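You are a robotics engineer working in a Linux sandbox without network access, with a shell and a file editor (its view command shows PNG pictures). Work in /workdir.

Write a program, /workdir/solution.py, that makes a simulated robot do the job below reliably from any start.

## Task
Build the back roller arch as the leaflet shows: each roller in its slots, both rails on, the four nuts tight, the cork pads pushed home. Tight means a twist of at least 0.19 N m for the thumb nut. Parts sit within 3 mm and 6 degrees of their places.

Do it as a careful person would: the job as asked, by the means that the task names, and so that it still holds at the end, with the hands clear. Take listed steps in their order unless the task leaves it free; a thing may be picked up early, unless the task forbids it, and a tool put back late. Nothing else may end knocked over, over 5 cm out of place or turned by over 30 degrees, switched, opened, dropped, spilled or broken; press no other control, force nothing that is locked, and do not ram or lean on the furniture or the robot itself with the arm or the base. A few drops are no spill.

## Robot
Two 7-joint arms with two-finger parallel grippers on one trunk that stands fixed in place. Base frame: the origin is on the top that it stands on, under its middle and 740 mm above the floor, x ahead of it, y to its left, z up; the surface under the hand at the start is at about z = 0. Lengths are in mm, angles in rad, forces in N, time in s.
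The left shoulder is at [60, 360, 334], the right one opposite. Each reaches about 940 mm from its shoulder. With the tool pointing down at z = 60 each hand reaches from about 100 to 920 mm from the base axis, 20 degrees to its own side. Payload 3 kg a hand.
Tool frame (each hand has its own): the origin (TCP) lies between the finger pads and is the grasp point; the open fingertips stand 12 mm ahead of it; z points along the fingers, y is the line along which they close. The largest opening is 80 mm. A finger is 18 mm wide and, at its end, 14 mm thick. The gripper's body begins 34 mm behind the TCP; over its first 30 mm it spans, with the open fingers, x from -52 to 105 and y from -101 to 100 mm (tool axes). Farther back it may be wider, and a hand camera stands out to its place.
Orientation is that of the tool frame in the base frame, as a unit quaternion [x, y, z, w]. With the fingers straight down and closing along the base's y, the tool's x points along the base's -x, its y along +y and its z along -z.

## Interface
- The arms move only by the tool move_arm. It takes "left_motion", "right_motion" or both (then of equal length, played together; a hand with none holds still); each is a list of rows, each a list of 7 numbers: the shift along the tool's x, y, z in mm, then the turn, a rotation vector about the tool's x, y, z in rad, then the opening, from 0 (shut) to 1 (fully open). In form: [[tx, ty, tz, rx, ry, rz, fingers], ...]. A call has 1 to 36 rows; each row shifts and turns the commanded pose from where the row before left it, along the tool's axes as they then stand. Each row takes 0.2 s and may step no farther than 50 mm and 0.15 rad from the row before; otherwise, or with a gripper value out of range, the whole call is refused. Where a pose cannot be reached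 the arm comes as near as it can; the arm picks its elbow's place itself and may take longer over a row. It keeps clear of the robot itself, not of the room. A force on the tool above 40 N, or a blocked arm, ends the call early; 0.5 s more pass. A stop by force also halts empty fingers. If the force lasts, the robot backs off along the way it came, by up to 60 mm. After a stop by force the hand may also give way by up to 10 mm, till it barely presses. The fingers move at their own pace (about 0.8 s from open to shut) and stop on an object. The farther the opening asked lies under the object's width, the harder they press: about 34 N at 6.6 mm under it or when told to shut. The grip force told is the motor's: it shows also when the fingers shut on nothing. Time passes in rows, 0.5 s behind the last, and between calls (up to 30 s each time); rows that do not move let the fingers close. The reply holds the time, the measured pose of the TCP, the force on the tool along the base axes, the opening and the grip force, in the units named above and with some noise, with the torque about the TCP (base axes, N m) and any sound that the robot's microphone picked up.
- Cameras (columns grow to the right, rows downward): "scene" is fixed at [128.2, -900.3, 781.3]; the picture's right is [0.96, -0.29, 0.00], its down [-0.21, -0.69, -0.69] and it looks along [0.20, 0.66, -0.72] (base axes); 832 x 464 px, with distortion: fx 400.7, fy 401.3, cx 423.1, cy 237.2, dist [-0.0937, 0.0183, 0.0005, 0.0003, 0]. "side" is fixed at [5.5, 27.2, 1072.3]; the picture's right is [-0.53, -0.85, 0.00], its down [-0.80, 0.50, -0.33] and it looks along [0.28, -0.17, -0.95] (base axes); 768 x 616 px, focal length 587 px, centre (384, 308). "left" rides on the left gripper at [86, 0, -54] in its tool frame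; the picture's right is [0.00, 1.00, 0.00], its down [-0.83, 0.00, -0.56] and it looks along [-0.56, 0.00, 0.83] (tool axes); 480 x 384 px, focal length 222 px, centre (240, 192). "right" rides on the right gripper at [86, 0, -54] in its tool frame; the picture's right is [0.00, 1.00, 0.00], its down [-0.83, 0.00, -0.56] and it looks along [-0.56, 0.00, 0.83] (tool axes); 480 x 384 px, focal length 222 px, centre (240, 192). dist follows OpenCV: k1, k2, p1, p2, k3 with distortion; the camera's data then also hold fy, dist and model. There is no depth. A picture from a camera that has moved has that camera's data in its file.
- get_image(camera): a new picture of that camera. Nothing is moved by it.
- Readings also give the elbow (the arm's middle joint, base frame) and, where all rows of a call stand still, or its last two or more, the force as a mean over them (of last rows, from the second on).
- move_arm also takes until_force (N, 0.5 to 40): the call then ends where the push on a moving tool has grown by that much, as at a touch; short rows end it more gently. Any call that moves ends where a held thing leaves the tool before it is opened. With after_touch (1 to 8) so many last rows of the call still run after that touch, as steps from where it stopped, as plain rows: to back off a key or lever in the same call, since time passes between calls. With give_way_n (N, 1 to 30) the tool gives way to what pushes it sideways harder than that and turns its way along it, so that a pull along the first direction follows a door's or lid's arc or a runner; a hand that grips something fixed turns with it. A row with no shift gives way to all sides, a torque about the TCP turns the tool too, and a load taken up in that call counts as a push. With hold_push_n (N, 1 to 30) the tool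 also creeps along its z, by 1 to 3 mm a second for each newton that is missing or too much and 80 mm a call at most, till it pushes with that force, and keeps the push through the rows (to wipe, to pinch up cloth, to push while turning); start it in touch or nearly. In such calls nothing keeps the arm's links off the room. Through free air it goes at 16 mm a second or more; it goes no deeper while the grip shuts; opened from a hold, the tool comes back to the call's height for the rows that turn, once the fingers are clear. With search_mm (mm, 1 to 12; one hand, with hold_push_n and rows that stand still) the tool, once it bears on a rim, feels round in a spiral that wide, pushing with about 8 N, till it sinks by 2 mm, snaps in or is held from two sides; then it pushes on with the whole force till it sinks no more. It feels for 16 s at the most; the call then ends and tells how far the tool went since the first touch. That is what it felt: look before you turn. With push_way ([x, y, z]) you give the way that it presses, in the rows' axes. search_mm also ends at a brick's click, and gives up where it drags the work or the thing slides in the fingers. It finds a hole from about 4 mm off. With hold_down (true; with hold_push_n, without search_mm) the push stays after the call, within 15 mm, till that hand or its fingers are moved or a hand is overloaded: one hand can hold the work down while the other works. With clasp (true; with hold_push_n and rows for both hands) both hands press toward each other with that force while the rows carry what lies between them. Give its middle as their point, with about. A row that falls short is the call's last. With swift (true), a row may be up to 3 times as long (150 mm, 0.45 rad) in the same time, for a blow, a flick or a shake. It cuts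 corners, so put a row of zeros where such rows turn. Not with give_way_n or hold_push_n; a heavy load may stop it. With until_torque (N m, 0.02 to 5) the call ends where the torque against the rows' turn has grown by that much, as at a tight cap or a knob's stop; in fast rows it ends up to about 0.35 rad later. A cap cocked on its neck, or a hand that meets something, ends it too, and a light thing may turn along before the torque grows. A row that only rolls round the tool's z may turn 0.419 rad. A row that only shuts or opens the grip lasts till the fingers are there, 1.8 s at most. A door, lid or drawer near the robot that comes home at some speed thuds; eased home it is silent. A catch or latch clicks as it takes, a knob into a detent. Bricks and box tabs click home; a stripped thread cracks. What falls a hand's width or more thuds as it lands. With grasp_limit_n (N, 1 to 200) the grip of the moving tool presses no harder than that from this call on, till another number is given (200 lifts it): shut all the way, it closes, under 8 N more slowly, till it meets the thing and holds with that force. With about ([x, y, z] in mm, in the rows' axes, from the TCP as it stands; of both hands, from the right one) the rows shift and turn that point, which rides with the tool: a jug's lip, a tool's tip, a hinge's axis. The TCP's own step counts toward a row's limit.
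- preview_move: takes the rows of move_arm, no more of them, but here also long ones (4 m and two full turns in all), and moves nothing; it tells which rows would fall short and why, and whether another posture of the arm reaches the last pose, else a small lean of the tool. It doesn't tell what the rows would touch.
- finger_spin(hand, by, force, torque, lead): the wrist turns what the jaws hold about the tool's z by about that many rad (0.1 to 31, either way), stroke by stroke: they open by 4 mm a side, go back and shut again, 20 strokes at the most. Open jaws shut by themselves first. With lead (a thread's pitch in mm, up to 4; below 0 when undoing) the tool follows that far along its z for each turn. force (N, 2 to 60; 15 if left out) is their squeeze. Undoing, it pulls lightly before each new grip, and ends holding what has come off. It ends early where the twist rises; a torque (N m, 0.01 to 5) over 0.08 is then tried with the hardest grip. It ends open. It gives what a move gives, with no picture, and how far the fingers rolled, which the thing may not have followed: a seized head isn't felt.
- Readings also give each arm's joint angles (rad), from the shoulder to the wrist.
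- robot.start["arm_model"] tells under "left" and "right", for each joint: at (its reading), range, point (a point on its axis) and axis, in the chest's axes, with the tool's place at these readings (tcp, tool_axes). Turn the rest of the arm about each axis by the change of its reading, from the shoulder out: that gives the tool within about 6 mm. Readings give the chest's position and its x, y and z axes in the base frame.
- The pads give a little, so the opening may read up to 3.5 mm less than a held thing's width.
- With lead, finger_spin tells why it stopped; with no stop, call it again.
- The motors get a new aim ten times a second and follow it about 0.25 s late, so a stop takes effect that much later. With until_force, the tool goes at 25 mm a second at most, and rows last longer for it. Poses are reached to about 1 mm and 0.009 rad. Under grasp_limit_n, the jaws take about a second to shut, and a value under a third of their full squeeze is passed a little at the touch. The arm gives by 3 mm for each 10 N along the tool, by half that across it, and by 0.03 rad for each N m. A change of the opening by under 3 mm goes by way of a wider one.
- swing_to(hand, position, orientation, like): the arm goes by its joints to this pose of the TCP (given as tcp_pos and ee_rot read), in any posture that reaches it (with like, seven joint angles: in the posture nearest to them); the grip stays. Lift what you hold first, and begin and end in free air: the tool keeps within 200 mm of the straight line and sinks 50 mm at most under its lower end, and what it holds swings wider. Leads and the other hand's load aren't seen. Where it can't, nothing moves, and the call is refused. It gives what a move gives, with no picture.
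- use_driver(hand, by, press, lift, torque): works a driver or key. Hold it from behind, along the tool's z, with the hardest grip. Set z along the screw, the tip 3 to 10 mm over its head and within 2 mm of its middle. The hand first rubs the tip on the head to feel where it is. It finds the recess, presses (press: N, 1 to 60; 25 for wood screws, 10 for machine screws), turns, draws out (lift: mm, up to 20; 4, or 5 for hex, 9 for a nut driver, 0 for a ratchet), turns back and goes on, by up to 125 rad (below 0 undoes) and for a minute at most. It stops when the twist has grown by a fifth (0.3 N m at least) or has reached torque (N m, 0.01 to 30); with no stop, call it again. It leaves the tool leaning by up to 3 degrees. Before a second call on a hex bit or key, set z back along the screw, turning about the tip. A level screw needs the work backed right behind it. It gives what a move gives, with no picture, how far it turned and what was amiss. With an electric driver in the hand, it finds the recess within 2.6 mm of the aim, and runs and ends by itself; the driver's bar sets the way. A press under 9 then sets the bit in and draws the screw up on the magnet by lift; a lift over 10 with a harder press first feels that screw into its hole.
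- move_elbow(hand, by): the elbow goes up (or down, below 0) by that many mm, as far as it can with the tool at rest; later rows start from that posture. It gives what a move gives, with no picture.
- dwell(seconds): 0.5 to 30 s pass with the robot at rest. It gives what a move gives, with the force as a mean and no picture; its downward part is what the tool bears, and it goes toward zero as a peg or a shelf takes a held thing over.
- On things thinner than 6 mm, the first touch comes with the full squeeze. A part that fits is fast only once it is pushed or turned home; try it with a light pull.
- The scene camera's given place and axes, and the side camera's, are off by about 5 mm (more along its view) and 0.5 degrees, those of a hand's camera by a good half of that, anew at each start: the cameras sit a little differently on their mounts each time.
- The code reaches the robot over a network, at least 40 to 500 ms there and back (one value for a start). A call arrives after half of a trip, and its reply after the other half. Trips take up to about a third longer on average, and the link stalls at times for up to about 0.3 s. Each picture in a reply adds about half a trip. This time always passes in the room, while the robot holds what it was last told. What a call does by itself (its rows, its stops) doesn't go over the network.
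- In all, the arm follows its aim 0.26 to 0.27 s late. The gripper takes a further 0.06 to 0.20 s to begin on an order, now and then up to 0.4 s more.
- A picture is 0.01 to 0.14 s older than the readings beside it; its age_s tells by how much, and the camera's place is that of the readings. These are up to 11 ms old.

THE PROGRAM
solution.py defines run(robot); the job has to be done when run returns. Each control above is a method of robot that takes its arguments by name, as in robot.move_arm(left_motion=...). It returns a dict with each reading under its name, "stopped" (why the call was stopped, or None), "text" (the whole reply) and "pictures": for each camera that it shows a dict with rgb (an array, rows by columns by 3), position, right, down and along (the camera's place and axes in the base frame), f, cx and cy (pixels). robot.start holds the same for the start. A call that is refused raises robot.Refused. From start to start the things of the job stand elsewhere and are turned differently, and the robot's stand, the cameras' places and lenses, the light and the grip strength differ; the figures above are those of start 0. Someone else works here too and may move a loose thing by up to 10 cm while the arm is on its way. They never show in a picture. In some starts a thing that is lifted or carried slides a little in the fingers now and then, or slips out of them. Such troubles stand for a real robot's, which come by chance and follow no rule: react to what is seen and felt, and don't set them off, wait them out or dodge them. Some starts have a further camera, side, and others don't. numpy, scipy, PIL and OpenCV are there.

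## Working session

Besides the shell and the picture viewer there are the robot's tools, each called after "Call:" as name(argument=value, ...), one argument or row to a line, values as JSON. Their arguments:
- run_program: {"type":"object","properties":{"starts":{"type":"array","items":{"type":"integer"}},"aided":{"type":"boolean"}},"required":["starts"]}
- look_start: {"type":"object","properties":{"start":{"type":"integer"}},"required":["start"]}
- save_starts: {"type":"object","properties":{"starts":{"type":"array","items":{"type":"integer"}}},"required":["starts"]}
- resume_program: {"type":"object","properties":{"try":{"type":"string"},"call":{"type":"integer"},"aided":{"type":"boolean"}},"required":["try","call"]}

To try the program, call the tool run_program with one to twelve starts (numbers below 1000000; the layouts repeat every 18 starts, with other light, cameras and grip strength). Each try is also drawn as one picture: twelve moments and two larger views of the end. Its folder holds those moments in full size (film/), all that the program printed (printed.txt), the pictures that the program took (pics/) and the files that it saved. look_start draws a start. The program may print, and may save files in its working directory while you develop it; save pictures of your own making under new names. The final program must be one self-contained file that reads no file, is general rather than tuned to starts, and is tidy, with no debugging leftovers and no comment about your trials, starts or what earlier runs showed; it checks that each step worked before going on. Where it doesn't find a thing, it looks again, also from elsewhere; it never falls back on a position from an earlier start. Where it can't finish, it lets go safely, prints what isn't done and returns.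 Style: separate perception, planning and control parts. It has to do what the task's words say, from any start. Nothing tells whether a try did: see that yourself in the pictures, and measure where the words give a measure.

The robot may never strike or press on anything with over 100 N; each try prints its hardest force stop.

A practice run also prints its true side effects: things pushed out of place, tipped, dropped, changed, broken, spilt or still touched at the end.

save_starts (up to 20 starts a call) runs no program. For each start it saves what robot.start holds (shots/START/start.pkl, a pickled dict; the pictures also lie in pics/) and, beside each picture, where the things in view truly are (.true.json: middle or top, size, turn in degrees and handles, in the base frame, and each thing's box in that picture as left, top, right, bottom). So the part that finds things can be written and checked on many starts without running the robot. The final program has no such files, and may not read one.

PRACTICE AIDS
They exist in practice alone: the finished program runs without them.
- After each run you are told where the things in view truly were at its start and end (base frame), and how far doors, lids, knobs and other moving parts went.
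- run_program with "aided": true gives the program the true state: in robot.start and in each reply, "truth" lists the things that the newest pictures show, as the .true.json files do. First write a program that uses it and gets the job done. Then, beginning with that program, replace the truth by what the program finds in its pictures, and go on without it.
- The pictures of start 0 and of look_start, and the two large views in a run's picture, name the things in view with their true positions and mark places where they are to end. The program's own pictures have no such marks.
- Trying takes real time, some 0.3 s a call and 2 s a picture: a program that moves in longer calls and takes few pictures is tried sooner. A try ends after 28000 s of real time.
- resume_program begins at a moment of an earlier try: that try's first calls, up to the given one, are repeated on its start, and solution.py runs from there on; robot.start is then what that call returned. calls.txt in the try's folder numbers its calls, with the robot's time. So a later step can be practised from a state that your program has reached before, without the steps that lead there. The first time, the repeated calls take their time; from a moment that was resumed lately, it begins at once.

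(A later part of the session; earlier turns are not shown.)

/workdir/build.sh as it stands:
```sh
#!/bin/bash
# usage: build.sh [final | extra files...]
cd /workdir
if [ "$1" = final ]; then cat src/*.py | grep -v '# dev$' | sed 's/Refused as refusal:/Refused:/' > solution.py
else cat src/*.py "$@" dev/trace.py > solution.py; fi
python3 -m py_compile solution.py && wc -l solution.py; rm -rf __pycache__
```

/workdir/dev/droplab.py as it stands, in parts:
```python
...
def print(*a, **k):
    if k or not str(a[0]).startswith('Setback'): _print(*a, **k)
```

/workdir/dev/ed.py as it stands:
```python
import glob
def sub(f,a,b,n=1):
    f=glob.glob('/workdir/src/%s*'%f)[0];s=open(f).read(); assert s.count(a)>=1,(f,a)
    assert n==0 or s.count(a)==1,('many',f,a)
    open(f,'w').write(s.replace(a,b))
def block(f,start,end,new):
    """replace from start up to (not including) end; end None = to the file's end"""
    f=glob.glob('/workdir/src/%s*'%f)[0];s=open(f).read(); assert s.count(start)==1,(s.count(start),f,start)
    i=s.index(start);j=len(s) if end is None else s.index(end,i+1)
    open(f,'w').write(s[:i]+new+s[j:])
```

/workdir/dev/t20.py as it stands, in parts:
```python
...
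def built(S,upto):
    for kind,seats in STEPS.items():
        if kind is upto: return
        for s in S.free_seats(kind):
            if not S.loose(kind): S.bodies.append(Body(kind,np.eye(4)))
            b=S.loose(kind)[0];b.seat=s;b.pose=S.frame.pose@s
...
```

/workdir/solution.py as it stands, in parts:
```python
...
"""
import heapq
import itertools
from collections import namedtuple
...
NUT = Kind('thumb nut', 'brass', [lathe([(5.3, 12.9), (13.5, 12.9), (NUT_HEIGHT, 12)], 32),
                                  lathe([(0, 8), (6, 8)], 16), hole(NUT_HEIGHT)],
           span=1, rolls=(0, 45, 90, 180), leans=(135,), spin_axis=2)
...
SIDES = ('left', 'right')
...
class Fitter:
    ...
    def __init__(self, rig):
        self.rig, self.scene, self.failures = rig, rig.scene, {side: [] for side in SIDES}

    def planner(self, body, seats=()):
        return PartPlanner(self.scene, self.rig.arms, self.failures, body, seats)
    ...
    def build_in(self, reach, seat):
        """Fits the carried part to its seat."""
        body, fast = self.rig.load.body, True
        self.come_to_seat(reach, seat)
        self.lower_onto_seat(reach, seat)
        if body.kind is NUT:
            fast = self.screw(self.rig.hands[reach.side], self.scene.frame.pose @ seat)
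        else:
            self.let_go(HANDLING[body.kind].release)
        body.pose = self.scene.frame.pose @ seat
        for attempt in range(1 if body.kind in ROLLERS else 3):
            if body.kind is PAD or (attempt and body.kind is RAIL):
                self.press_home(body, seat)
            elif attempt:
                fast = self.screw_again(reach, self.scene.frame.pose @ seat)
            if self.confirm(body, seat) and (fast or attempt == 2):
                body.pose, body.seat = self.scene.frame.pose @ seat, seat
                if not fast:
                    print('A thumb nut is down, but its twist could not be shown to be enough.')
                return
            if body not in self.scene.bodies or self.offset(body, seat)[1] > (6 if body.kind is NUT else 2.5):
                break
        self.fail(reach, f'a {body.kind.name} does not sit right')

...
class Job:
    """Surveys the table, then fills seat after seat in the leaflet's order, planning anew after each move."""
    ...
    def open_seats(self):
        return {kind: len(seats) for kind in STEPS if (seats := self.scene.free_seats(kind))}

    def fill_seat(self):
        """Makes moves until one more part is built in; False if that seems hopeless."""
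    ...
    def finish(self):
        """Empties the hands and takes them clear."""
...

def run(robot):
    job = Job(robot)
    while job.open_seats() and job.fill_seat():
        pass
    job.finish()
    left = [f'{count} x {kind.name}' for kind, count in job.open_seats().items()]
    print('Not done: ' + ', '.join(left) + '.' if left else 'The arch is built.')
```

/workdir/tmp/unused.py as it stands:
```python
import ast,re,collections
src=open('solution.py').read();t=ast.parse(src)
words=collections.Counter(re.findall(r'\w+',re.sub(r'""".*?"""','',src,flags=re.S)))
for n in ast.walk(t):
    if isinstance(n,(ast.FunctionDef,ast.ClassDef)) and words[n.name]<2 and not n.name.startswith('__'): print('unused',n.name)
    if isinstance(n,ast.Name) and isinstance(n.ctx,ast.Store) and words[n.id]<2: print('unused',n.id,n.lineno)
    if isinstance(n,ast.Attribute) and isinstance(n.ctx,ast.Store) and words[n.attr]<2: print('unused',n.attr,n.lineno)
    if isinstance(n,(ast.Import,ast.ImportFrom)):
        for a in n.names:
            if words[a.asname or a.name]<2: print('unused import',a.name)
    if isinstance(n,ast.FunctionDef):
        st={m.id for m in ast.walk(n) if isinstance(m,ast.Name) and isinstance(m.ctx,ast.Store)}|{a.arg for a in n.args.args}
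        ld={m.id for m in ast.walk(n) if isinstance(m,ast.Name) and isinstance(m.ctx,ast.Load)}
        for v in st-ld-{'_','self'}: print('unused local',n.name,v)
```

```bash
cd /workdir && cat src/30_robot.py src/50_planning.py; sed -n 40,95p src/40_perception.py
```

```text
# ======================================================================================
# Models: the robot
# ======================================================================================

SIDES = ('left', 'right')
OTHER = {'left': 'right', 'right': 'left'}
FINGERTIP, WIDEST, BASE_RADIUS = 12.3, 80.0, 97.0
CAMERA_MOUNT = pose((86, 0, -53.7), [[0, -0.8274, -0.5616], [1, 0, 0], [0, -0.5616, 0.8274]])
POLE = np.array([(0, 0, 15, 52), (0, 0, 60, 45), (35, 0, 90, 32), (65, 0, 90, 28), (-50, 0, 90, 35)]
                + [(22 - 0.18 * z, 0, z, 24) for z in range(125, 1000, 35)], float)
# The robot keeps its hands out of a collar round each arm's foot.
COLLAR = lathe([(z, 101.5) for z in range(32, 141, 6)] + [(140, r) for r in (94, 86, 78, 70)], 120) + (60, 360, 0)


@lru_cache(maxsize=None)
def hand_shape(opening, with_camera=True):
    """The gripper in the tool frame: two fingers, palm, camera bracket, camera and wrist."""
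    inner = opening / 2
    finger = np.vstack([box((-9, 9), (inner, inner + 14), (FINGERTIP,)),
                        box((-10.5, 10.5), (inner, inner + 28), (-24, -34))])
    palm = np.vstack([box((-x, x), (-y, y), zs) for x, y, zs in (
        (18, 60, (-34,)), (13, 94, (-34,)), (15, 99, (-38,)), (18, 102, (-44,)), (20, 103, (-60, -120)),
        (32, 40, (-90, -120)))])
    camera = [box((-52.5, 0), (-15, 15), (-43, -85)),
              np.vstack([prism([(0, -36), (50, -36), (84, -58), (84, -100), (0, -100)], (-20, 20)),
                         prism([(74, -36), (97, -50), (109, -66), (109, -76), (92, -100)], (-12, 12))])]
    return Shape(mirrored([finger], 1) + [palm] + (camera if with_camera else []))


class Arm:
    """Kinematics and bulk of one arm, in the joint angles that the robot reads."""
    UPPER, OFFSET, FORE, WRIST, HAND = 316.0, 82.5, 384.0, 88.0, 207.0
    ZERO = np.array([0, 0, 0, 0, 0, np.pi, np.pi])
    LINKS = [(0, 0, 0), (0, 0, -90), (0, UPPER, 90), (OFFSET, 0, 90), (-OFFSET, FORE, -90), (0, 0, 90),
             (WRIST, HAND, 90)]
    # Balls (x, y, z, radius) that fill the base, from the shoulder, and each link, in its own frame.
    BASE = [(0, 0, -320, 76), (-40, 35, -320, 58), (-40, -35, -320, 58), (-85, 45, -320, 58), (-85, -45, -320, 58),
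            (0, 0, -270, 70), (0, 0, -215, 62), (0, 0, -170, 60)]
    BALLS = [[(0, -75, 0, 58), (0, -30, 0, 60), (0, -25, -70, 55), (0, 0, -120, 60)],
             [(0, 0, 30, 58), (0, 0, 75, 58), (0, -70, 25, 55), (0, -120, 0, 58), (0, -170, 0, 58)],
             [(0, 0, -100, 58), (20, 10, -55, 55), (80, 60, 0, 54), (80, 20, 0, 54)],
             [(0, 0, 20, 54), (0, 0, 60, 54), (-65, 55, 10, 55), (-82, 100, 0, 56)],
             [(0, 0, -240, 55), (0, 15, -200, 50), (0, 55, -160, 38), (0, 78, -115, 32), (0, 85, -70, 34),
              (0, 80, 0, 50), (0, 35, 0, 50)],
             [(0, 0, 5, 50), (45, 10, 0, 46), (88, 35, 0, 48), (88, -10, 0, 48)],
             [(0, 0, -175, 46), (0, 0, -135, 46), (0, -60, -125, 30)]]
    HAND_BALLS = [(0, y, z, 32) for y in (-75, -25, 25, 75) for z in (-55, -95)] + [
        (45, 0, -70, 25), (86, 0, -60, 28), (0, 25, -10, 25), (0, -25, -10, 25)]

    def __init__(self, model, chest):
        self.shoulder = np.round(chest) + model['point'][0]
        self.low, self.high = np.array(model['range'], float).T
        mirror = np.sign(model['axis'][0][2])
        self.sign = np.array([mirror, 1, mirror, -1, mirror, -1, mirror])
        self.base = np.array(self.BASE, float) + (*self.shoulder, 0)
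        balls = self.BALLS + [self.HAND_BALLS]
        self.part_of_ball = np.repeat(np.arange(8), [len(some) for some in balls])
        self.local_balls = np.vstack(balls).astype(float)
        for link in range(7):
            self.local_balls[self.part_of_ball == link, 1 + link % 2] *= mirror

    def frames(self, joints):
        """Poses of the seven links, (..., 7, 4, 4); the last one is the tool's."""
        angles = np.asarray(joints, float) * self.sign + self.ZERO
        out = np.empty(angles.shape + (4, 4))
        frame = pose(self.shoulder)
        for i, (a, d, twist) in enumerate(self.LINKS):
            c, s = np.cos(angles[..., i]), np.sin(angles[..., i])
            ct, st = np.cos(np.radians(twist)), np.sin(np.radians(twist))
            step = np.zeros(c.shape + (4, 4))
            step[..., 0, 0], step[..., 0, 1] = c, -s
            step[..., 1, 0], step[..., 1, 1] = s * ct, c * ct
            step[..., 2, 0], step[..., 2, 1] = s * st, c * st
            step[..., :, 2], step[..., :, 3] = (0, -st, ct, 0), (a, -st * d, ct * d, 1)
            frame = frame @ step
            out[..., i, :, :] = frame
        return out

    def tool(self, joints):
        return self.frames(joints)[..., 6, :, :]

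    def balls(self, joints):
        """The balls of the moving links and of the hand in the base frame, (..., count, 4)."""
        frames = self.frames(joints)[..., np.minimum(self.part_of_ball, 6), :, :]
        out = np.einsum('...nij,nj->...ni', frames[..., :3], self.local_balls[:, :3]) + frames[..., 3]
        out[..., 3] = self.local_balls[:, 3]
        return out

    def postures(self, tool, step=0.03):
        """All postures that put the tool at this pose, sampled along the last joint."""
        last = np.tile(np.arange(self.low[6], self.high[6], step) * self.sign[6] + self.ZERO[6], 2)
        branch = np.repeat([1, -1], len(last) // 2)
        x7, y7, z7 = tool[:3, :3].T
        x6, y6 = np.cos(last)[:, None] * x7 - np.sin(last)[:, None] * y7, -z7
        wrist = tool[:3, 3] - self.HAND * z7 - self.WRIST * x6 - self.shoulder
        span, out = length(wrist), unit(wrist)
        upper, fore = np.hypot(self.UPPER, self.OFFSET), np.hypot(self.FORE, self.OFFSET)
        upper_skew, fore_skew = np.arctan2(self.OFFSET, self.UPPER), np.arctan2(self.OFFSET, self.FORE)
        with np.errstate(invalid='ignore'):
            at_elbow = np.arccos((upper ** 2 + fore ** 2 - span ** 2) / (2 * upper * fore))
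            at_wrist = np.arccos((fore ** 2 + span ** 2 - upper ** 2) / (2 * fore * span)) + fore_skew
            a, b = dot(out, x6), dot(out, y6)
            q6 = np.arctan2(a, b) + branch * np.arccos(np.cos(at_wrist) / np.hypot(a, b))
        q4 = at_elbow - np.pi - upper_skew - fore_skew
        z5 = np.sin(q6)[:, None] * x6 + np.cos(q6)[:, None] * y6
        x5 = np.cos(q6)[:, None] * x6 - np.sin(q6)[:, None] * y6
        x4 = -unit(out - dot(out, z5)[:, None] * z5)
        q5 = np.arctan2(-dot(x5, np.cross(x4, z5)), dot(x5, x4))
        z3 = np.sin(q4)[:, None] * x4 + np.cos(q4)[:, None] * z5
        x3 = np.cos(q4)[:, None] * x4 - np.sin(q4)[:, None] * z5
        found = []
        for lean in (1, -1):
            q1 = np.arctan2(lean * z3[:, 1], lean * z3[:, 0])
            q2 = lean * np.arccos(np.clip(z3[:, 2], -1, 1))
            z2 = np.stack([-np.sin(q1), np.cos(q1), 0 * q1], axis=1)
            q3 = np.arctan2(dot(x3, z2), dot(x3, np.cross(z2, z3)))
            found.append(np.stack([q1, q2, q3, q4, q5, q6 % (2 * np.pi), last], axis=1))
        joints = (np.vstack(found) - self.ZERO) * self.sign
        return joints[np.all((joints >= self.low) & (joints <= self.high), axis=1)]


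# ======================================================================================
# Planning: postures, paths and viewpoints
# ======================================================================================

ARM_MARGIN = 12.0


class Obstacles:
    """All that stands on the table, the robot's pole and feet included, as a cloud of points."""

    def __init__(self, clouds):
        points = np.vstack([ball[:3] + ball[3] * GLOBE for ball in POLE] + mirrored([COLLAR], 1) + clouds)
        self.tree = cKDTree(points, balanced_tree=False)
        self.by_y = np.ascontiguousarray(points[np.argsort(points[:, 1])].T, np.float32)

    def gaps(self, points, reach=FAR):
        """How far each point is from the nearest obstacle, the table aside, up to a reach."""
        return np.minimum(self.tree.query(points, distance_upper_bound=reach)[0], reach)

    def hand_gap(self, tool, opening, reach=FAR):
        """How far the hand is from the nearest obstacle, the table aside, up to a reach."""
        hand, gap = hand_shape(round(opening)), reach
        corners = apply(tool, hand.corners)
        low, high = np.float32(corners.min(0) - reach), np.float32(corners.max(0) + reach)
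        near = self.by_y[:, slice(*np.searchsorted(self.by_y[1], (low[1], high[1])))]
        near = near[:, (near[2] > low[2]) & (near[2] < high[2]) & (near[0] > low[0]) & (near[0] < high[0])]
        near = tool[:3, :3].T @ (near - tool[:3, 3:])
        for piece, planes in zip(hand.pieces, hand.planes):
            some = near
            for axis, (low, high) in enumerate(zip(piece.min(0) - gap, piece.max(0) + gap)):
                some = some[:, (some[axis] > low) & (some[axis] < high)]
            gap = (planes[:, :3] @ some + planes[:, 3:]).max(0).min(initial=gap)
            if gap < 0:
                break
        return gap


def hand_floor(tool, opening):
    """The height of the hand's lowest point."""
    return apply(tool, hand_shape(round(opening)).corners)[:, 2].min()


def ball_gaps(these, those):
    """The least gap between two sets of balls, each (..., count, 4)."""
    these, those = these[..., :, None, :], those[..., None, :, :]
    return (length(these[..., :3] - those[..., :3]) - these[..., 3] - those[..., 3]).min((-1, -2))


def as_balls(points):
    return np.c_[points, np.zeros(len(points))]


class ArmPlanner:
    """Finds postures and paths for one arm while the other one stands still."""

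    def __init__(self, arm, joints, obstacles, other_arm, other_joints):
        self.arm, self.joints, self.obstacles = arm, joints, obstacles
        self.other_balls = np.vstack([other_arm.base, other_arm.balls(other_joints) + (0, 0, 0, 16)])

    def robot_balls(self, posture):
        """The whole robot but for this arm's wrist and hand."""
        return np.vstack([POLE, self.other_balls, self.arm.base, self.arm.balls(posture)[self.arm.part_of_ball < 5]])

    def arm_gaps(self, postures):
        """For each posture, how near the arm comes to the robot, and its links to the room."""
        balls, part = self.arm.balls(postures), self.arm.part_of_ball
        links, outer = balls[:, (part >= 2) & (part < 7)], balls[:, part >= 4]
        to_room = np.minimum(self.obstacles.gaps(links[..., :3], 60 + FAR), links[..., 2]) - links[..., 3]
        return np.min([to_room.min(1), ball_gaps(balls[:, part >= 1], self.other_balls),
                       ball_gaps(outer, self.arm.base), ball_gaps(outer, balls[:, part <= 1]),
                       ball_gaps(balls[:, part == 7], balls[:, part == 4])], axis=0)

    def strain(self, postures):
        """How awkward postures are: near a joint's end, or with elbow or wrist turned over."""
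        room = np.minimum(postures - self.arm.low, self.arm.high - postures)
        cramped = np.maximum(0, 1 - room / (0.3, 0.3, 0.3, 0.05, 0.3, 0.2, 0.25))
        stretched = np.maximum(0, 0.9 - postures[..., 3])
        turned_over = np.maximum(0, np.abs(postures[..., [2, 4]]) - 0.9).sum(-1)
        return (3 * dot(cramped, cramped) + 20 * stretched ** 2 + 4 * turned_over
                + postures ** 2 @ (0.25, 0, 0.6, 0, 0.4, 0, 0))

    def posture(self, tool, near=None, within=np.inf, pull=0.5):
        """The best free posture for a tool pose and its cost, or None. Postures close to near are preferred."""
        near = self.joints if near is None else near
        postures = self.arm.postures(tool)
        travel = np.abs(postures - near).max(1, initial=0)
        postures, costs = postures[travel < within], (self.strain(postures) + pull * travel)[travel < within]
        order = np.argsort(costs)
        for batch in (order[:2], order[2:32:3], order[32::6]):
            free = batch[self.arm_gaps(postures[batch]) > ARM_MARGIN] if len(batch) else batch
            if len(free):
                return postures[free[0]], costs[free[0]]
        return None

    def free_roll(self, posture, sink):
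        """How far in rad the hand can roll back and on about its z, when it has sunk so far from a posture."""
        limits = []
        for way in (-1, 1):
            rolls = way * np.arange(0, 4.01, 0.2)
            postures = posture + np.outer(rolls, np.eye(7)[6] * self.arm.sign)
            free = ((postures[:, 6] > self.arm.low[6] + 0.3) & (postures[:, 6] < self.arm.high[6] - 0.3)
                    & (self.arm_gaps(postures) > ARM_MARGIN)
                    & [self.obstacles.hand_gap(shift(z=-sink) @ tool, 20, 5) > 4 for tool in self.arm.tool(postures)])
            limits.append(rolls[np.argmin(np.r_[free[1:], False])])
        return limits

    def viewpoints(self, target, distance, opening, unlike=(), slants=(0, 22, 40)):
        """Tool poses with postures from which the hand's camera sees the target, the handiest first.

        They differ as far as is easy from the tool poses in unlike. A slant is the view's angle from straight down.
        """
        sight = unit((-0.41, 0, 0.912))
        found = []
        for yaw, slant in itertools.product(range(0, 360, 30), slants):
            tool = turn(z=yaw) @ turn(y=24 - slant) @ DOWN
            tool[:3, 3] = target - apply(tool, distance * sight + CAMERA_MOUNT[:3, 3])
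            if min(hand_floor(tool, opening), self.obstacles.hand_gap(tool, opening)) < FAR:
                continue
            choice = self.posture(tool)
            if choice:
                line = np.linspace(target, apply(tool, CAMERA_MOUNT[:3, 3]), 20)[2:]
                hidden = (ball_gaps(as_balls(line), self.robot_balls(choice[0])) < 5
                          or self.obstacles.gaps(line[4:]).min() < 10)
                alike = sum(max(0, 1 - difference(tool, other)[1] / 100) for other in unlike)
                found.append((choice[1] + 6 * alike + 20 * hidden, len(found), tool, choice[0]))
        return [(tool, joints) for _, _, tool, joints in sorted(found)]


class Router:
    """Finds a path of straight legs in joint space on which hand and load keep a margin to everything.

    The load is a set of points in the tool frame. Only towards the start and the goal may the margin taper off.
    """
    MOST_TRIES = 700

    def __init__(self, planner, goal, opening, load, margin):
        self.planner, self.arm, self.start, self.goal = planner, planner.arm, planner.joints, goal
        self.opening, self.load, self.margin = opening, load, margin
        self.extremes = spread_out(np.vstack([hand_shape(round(opening)).corners, load]), 8)
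        self.ends = [(apply(self.arm.tool(end), self.extremes), self.gap(end)) for end in (self.start, goal)]
        self.arm_gaps = planner.arm_gaps(np.array([self.start, goal]))

    def gap(self, posture):
        tool, obstacles = self.arm.tool(posture), self.planner.obstacles
        gaps = [obstacles.hand_gap(tool, self.opening, self.margin), hand_floor(tool, self.opening)]
        if len(self.load):
            carried = apply(tool, self.load)
            gaps += [obstacles.gaps(carried, self.margin).min(), carried[:, 2].min(),
                     ball_gaps(as_balls(carried[::3]), self.planner.robot_balls(posture)) - 5]
        return min(gaps)

    def has_room(self, posture):
        points = apply(self.arm.tool(posture), self.extremes)
        needed = min(gap - 3 + length(points - end).max() * self.margin / 160 for end, gap in self.ends)
        return self.gap(posture) >= min(needed, self.margin)

    def leg_is_free(self, a, b, step=0.035):
        postures = np.linspace(a, b, 3 + int(np.abs(b - a).max() / step))
        points = self.arm.tool(postures)[:, :3, 3]
        coarse_first = sorted(range(1, len(postures) - 1), key=lambda i: -(i & -i))
        return (points[:, 2].min() > points[[0, -1], 2].min() - 40
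                and length(points - np.linspace(points[0], points[-1], len(points))).max() < 170
                and all(self.has_room(postures[i]) for i in coarse_first)
                and self.planner.arm_gaps(postures[1::2]).min() > min(ARM_MARGIN, *self.arm_gaps) - 1)

    def waypoints(self, random):
        """Postures by way of which the arm might go: above the direct path, drawn in from it, and at random."""
        found = []
        for share in np.linspace(0, 1, 5):
            near = self.start + share * (self.goal - self.start)
            tool = self.arm.tool(near)
            point, outwards = tool[:3, 3], unit(tool[:2, 3] - self.arm.shoulder[:2])
            points = [point + up * UP for up in (50, 110, 220)]
            points += [(*self.arm.shoulder[:2] + out * outwards, z) for out, z in ((400, 240), (320, 260), (290, 400))]
            if share in (0, 1):
                points += list(point + random.uniform((-150, -130, 30), (100, 130, 200), (7, 3)))
                points += list(apply(tool, [(0, 0, -70), (0, 0, -160)])) if tool[2, 2] > -0.9 else []
            found += [choice[0] for point in points
                      if (choice := self.planner.posture(pose(point, tool[:3, :3]), near, pull=1))]
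        centres = self.start + random.random((200, 1)) * (self.goal - self.start)
        scattered = np.clip(centres + random.normal(0, 0.5, (200, 7)), self.arm.low + 0.1, self.arm.high - 0.1)
        tools = self.arm.tool(scattered)
        scattered = scattered[(np.abs(tools[:, 2, 3] - 310) < 190) & (tools[:, 2, 2] < -0.5)][:30]
        found += list(scattered[self.planner.arm_gaps(scattered) > FAR - 1]) if len(scattered) else []
        return [posture for posture in found if self.arm.tool(posture)[2, 3] < 540 and self.has_room(posture)]

    def path(self, random):
        """The postures at which the legs of a short free path end, or None. A load is carried low."""
        if min(self.arm_gaps[1], self.ends[1][1]) < 0:
            return None
        if self.leg_is_free(self.start, self.goal):
            return [self.goal]
        nodes = [self.start, self.goal] + self.waypoints(random)
        efforts = 0.5 + length((np.array(nodes)[:, None] - nodes) * (1, 1.3, 0.8, 1, 0.5, 0.5, 0.4))
        if len(self.load):
            heights = self.arm.tool(nodes)[:, 2, 3]
            efforts += (heights + heights[:, None]) / 200

        @lru_cache(maxsize=None)
        def is_free(a, b, step):
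            return self.leg_is_free(nodes[a], nodes[b], step)

        for _ in range(self.MOST_TRIES):
            towards_goal, path = dijkstra(efforts, indices=1, return_predecessors=True)[1], [0]
            while path[-1] > -1:
                path.append(towards_goal[path[-1]])
            legs = list(zip(path, path[1:-1]))
            blocked = next(((a, b) for step in (0.25, 0.035) for a, b in legs if not is_free(a, b, step)), None)
            if not blocked:
                return [nodes[b] for _, b in legs] or None
            efforts[blocked] = efforts[blocked[::-1]] = np.inf
        return None


def route(planner, goal, opening, load, random):
    """A path with a wide margin if there is one, else with a narrow one, else None."""
    paths = (Router(planner, goal, opening, load, margin).path(random) for margin in (40.0, 25.0, 14.0))
    return next(filter(None, paths), None)
        self.camera, self.image, self.robot_balls = camera, picture['rgb'].astype(np.float32), robot_balls
        self.focal, self.centre = picture['f'], np.array([picture['cx'], picture['cy']]) - 0.5
        self.hand = Body(hand_shape(round(gap), with_camera=False), self.tool)
        camera.learn_tint(self.image)

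    @property
    def pose(self):
        return self.tool @ self.camera.mount

    @property
    def eye(self):
        return self.pose[:3, 3]

    def project(self, points):
        local = apply(inverse(self.pose), points)
        return local[:, :2] / np.maximum(local[:, 2:], 0.1) * self.focal + self.centre

    def from_plane(self, origin, cell):
        """The homography from the cells (column along y, row along x) of a level grid to pixels."""
        lens = np.array([[self.focal, 0, self.centre[0]], [0, self.focal, self.centre[1]], [0, 0, 1]])
        return lens @ inverse(self.pose)[:3] @ np.column_stack([(0, cell, 0, 0), (cell, 0, 0, 0), (*origin, 1)])

    @cached_property
    def colours(self):
        """For each material, how likely each pixel shows it."""
        tints, weights = chroma(self.image) - self.camera.tint, {}
        for name, ends in COLOURS.items():
            start, end = np.float32(ends)
            along = np.clip((tints - start) @ (end - start) / dot(end - start, end - start), 0, 1)
            off = tints - start - along[..., None] * (end - start)
            weights[name] = 1 / (1 + (off[..., 0] ** 2 + off[..., 1] ** 2) / 0.04 ** 2) ** 3
        total = sum(weights.values()) + 3e-4
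        shares = {name: weight / total for name, weight in weights.items()}
        glare = np.clip((self.image[..., 0] - 205) / 30, 0, 1) * (1 - shares['table'] - shares['wood'])
        return {**shares, 'brass': np.maximum(shares['brass'], glare), 'wood': shares['wood'] + 0.8 * shares['brass'],
                'any part': sum(shares[name] for name in ('walnut', 'wood', 'brass', 'teal'))}

    def paint(self, cover, pieces):
        """Paints convex pieces into a map that tells for each pixel up to which height things are hidden."""
        cover, to_camera = cover.copy(), inverse(self.pose)
        fresh = np.full_like(cover, -FAR)
        for piece in sorted(pieces, key=lambda corners: corners[:, 2].max()):
            local = apply(to_camera, piece)
            ahead, behind = local[local[:, 2] > 5], local[local[:, 2] <= 5][:, None]
            cut = behind + (ahead - behind) * ((5 - behind[..., 2:]) / (ahead - behind)[..., 2:])
            local = np.vstack([ahead, cut.reshape(-1, 3)])
            if len(local):
                outline = np.round(local[:, :2] / local[:, 2:] * self.focal + self.centre).astype(np.int32)
                cv2.fillConvexPoly(fresh, cv2.convexHull(outline), float(piece[:, 2].max()))
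        return np.maximum(cover, cv2.dilate(fresh, np.ones((3, 3))))

    @cached_property
    def robot_cover(self):
        return self.paint(np.full(self.image.shape[:2], -FAR, np.float32),
                          [ball[:3] + ball[3] * GLOBE for ball in self.robot_balls])
```

```bash
cd /workdir/dev && cat > e4.py <<'EOF'
from ed import *
sub('00','import heapq\n','')
sub('70','''        self.rig, self.scene, self.failures = rig, rig.scene, {side: [] for side in SIDES}
''','''        self.rig, self.scene, self.failures = rig, rig.scene, {side: [] for side in SIDES}
        self.slack_nuts = 0
''')
sub('70','''                if not fast:
                    print('A thumb nut is down, but its twist could not be shown to be enough.')
''','''                self.slack_nuts += not fast
''')
sub('80','''

def run(robot):
    job = Job(robot)
    while job.open_seats() and job.fill_seat():
        pass
    job.finish()
    left = [f'{count} x {kind.name}' for kind, count in job.open_seats().items()]
    print('Not done: ' + ', '.join(left) + '.' if left else 'The arch is built.')
''','''
    def report(self):
        undone = [f'{count} x {kind.name} not built in' for kind, count in self.open_seats().items()]
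        if self.fitter.slack_nuts:
            undone.append(f'{self.fitter.slack_nuts} x {NUT.name} down, but not shown to be tight')
        return 'Not done: ' + ', '.join(undone) + '.' if undone else 'The arch is built.'


def run(robot):
    job = Job(robot)
    try:
        while job.open_seats() and job.fill_seat():
            pass
    finally:
        job.finish()
        print(job.report())
''')
EOF
python3 e4.py && cd .. && ./build.sh final && awk 'length>120 {print FNR": "length}' solution.py; python3 tmp/unused.py; grep -n "open(\|import os\|pickle" solution.py; cp solution.py tmp/final_v1.py
```

```text
2732 solution.py
unused run
```

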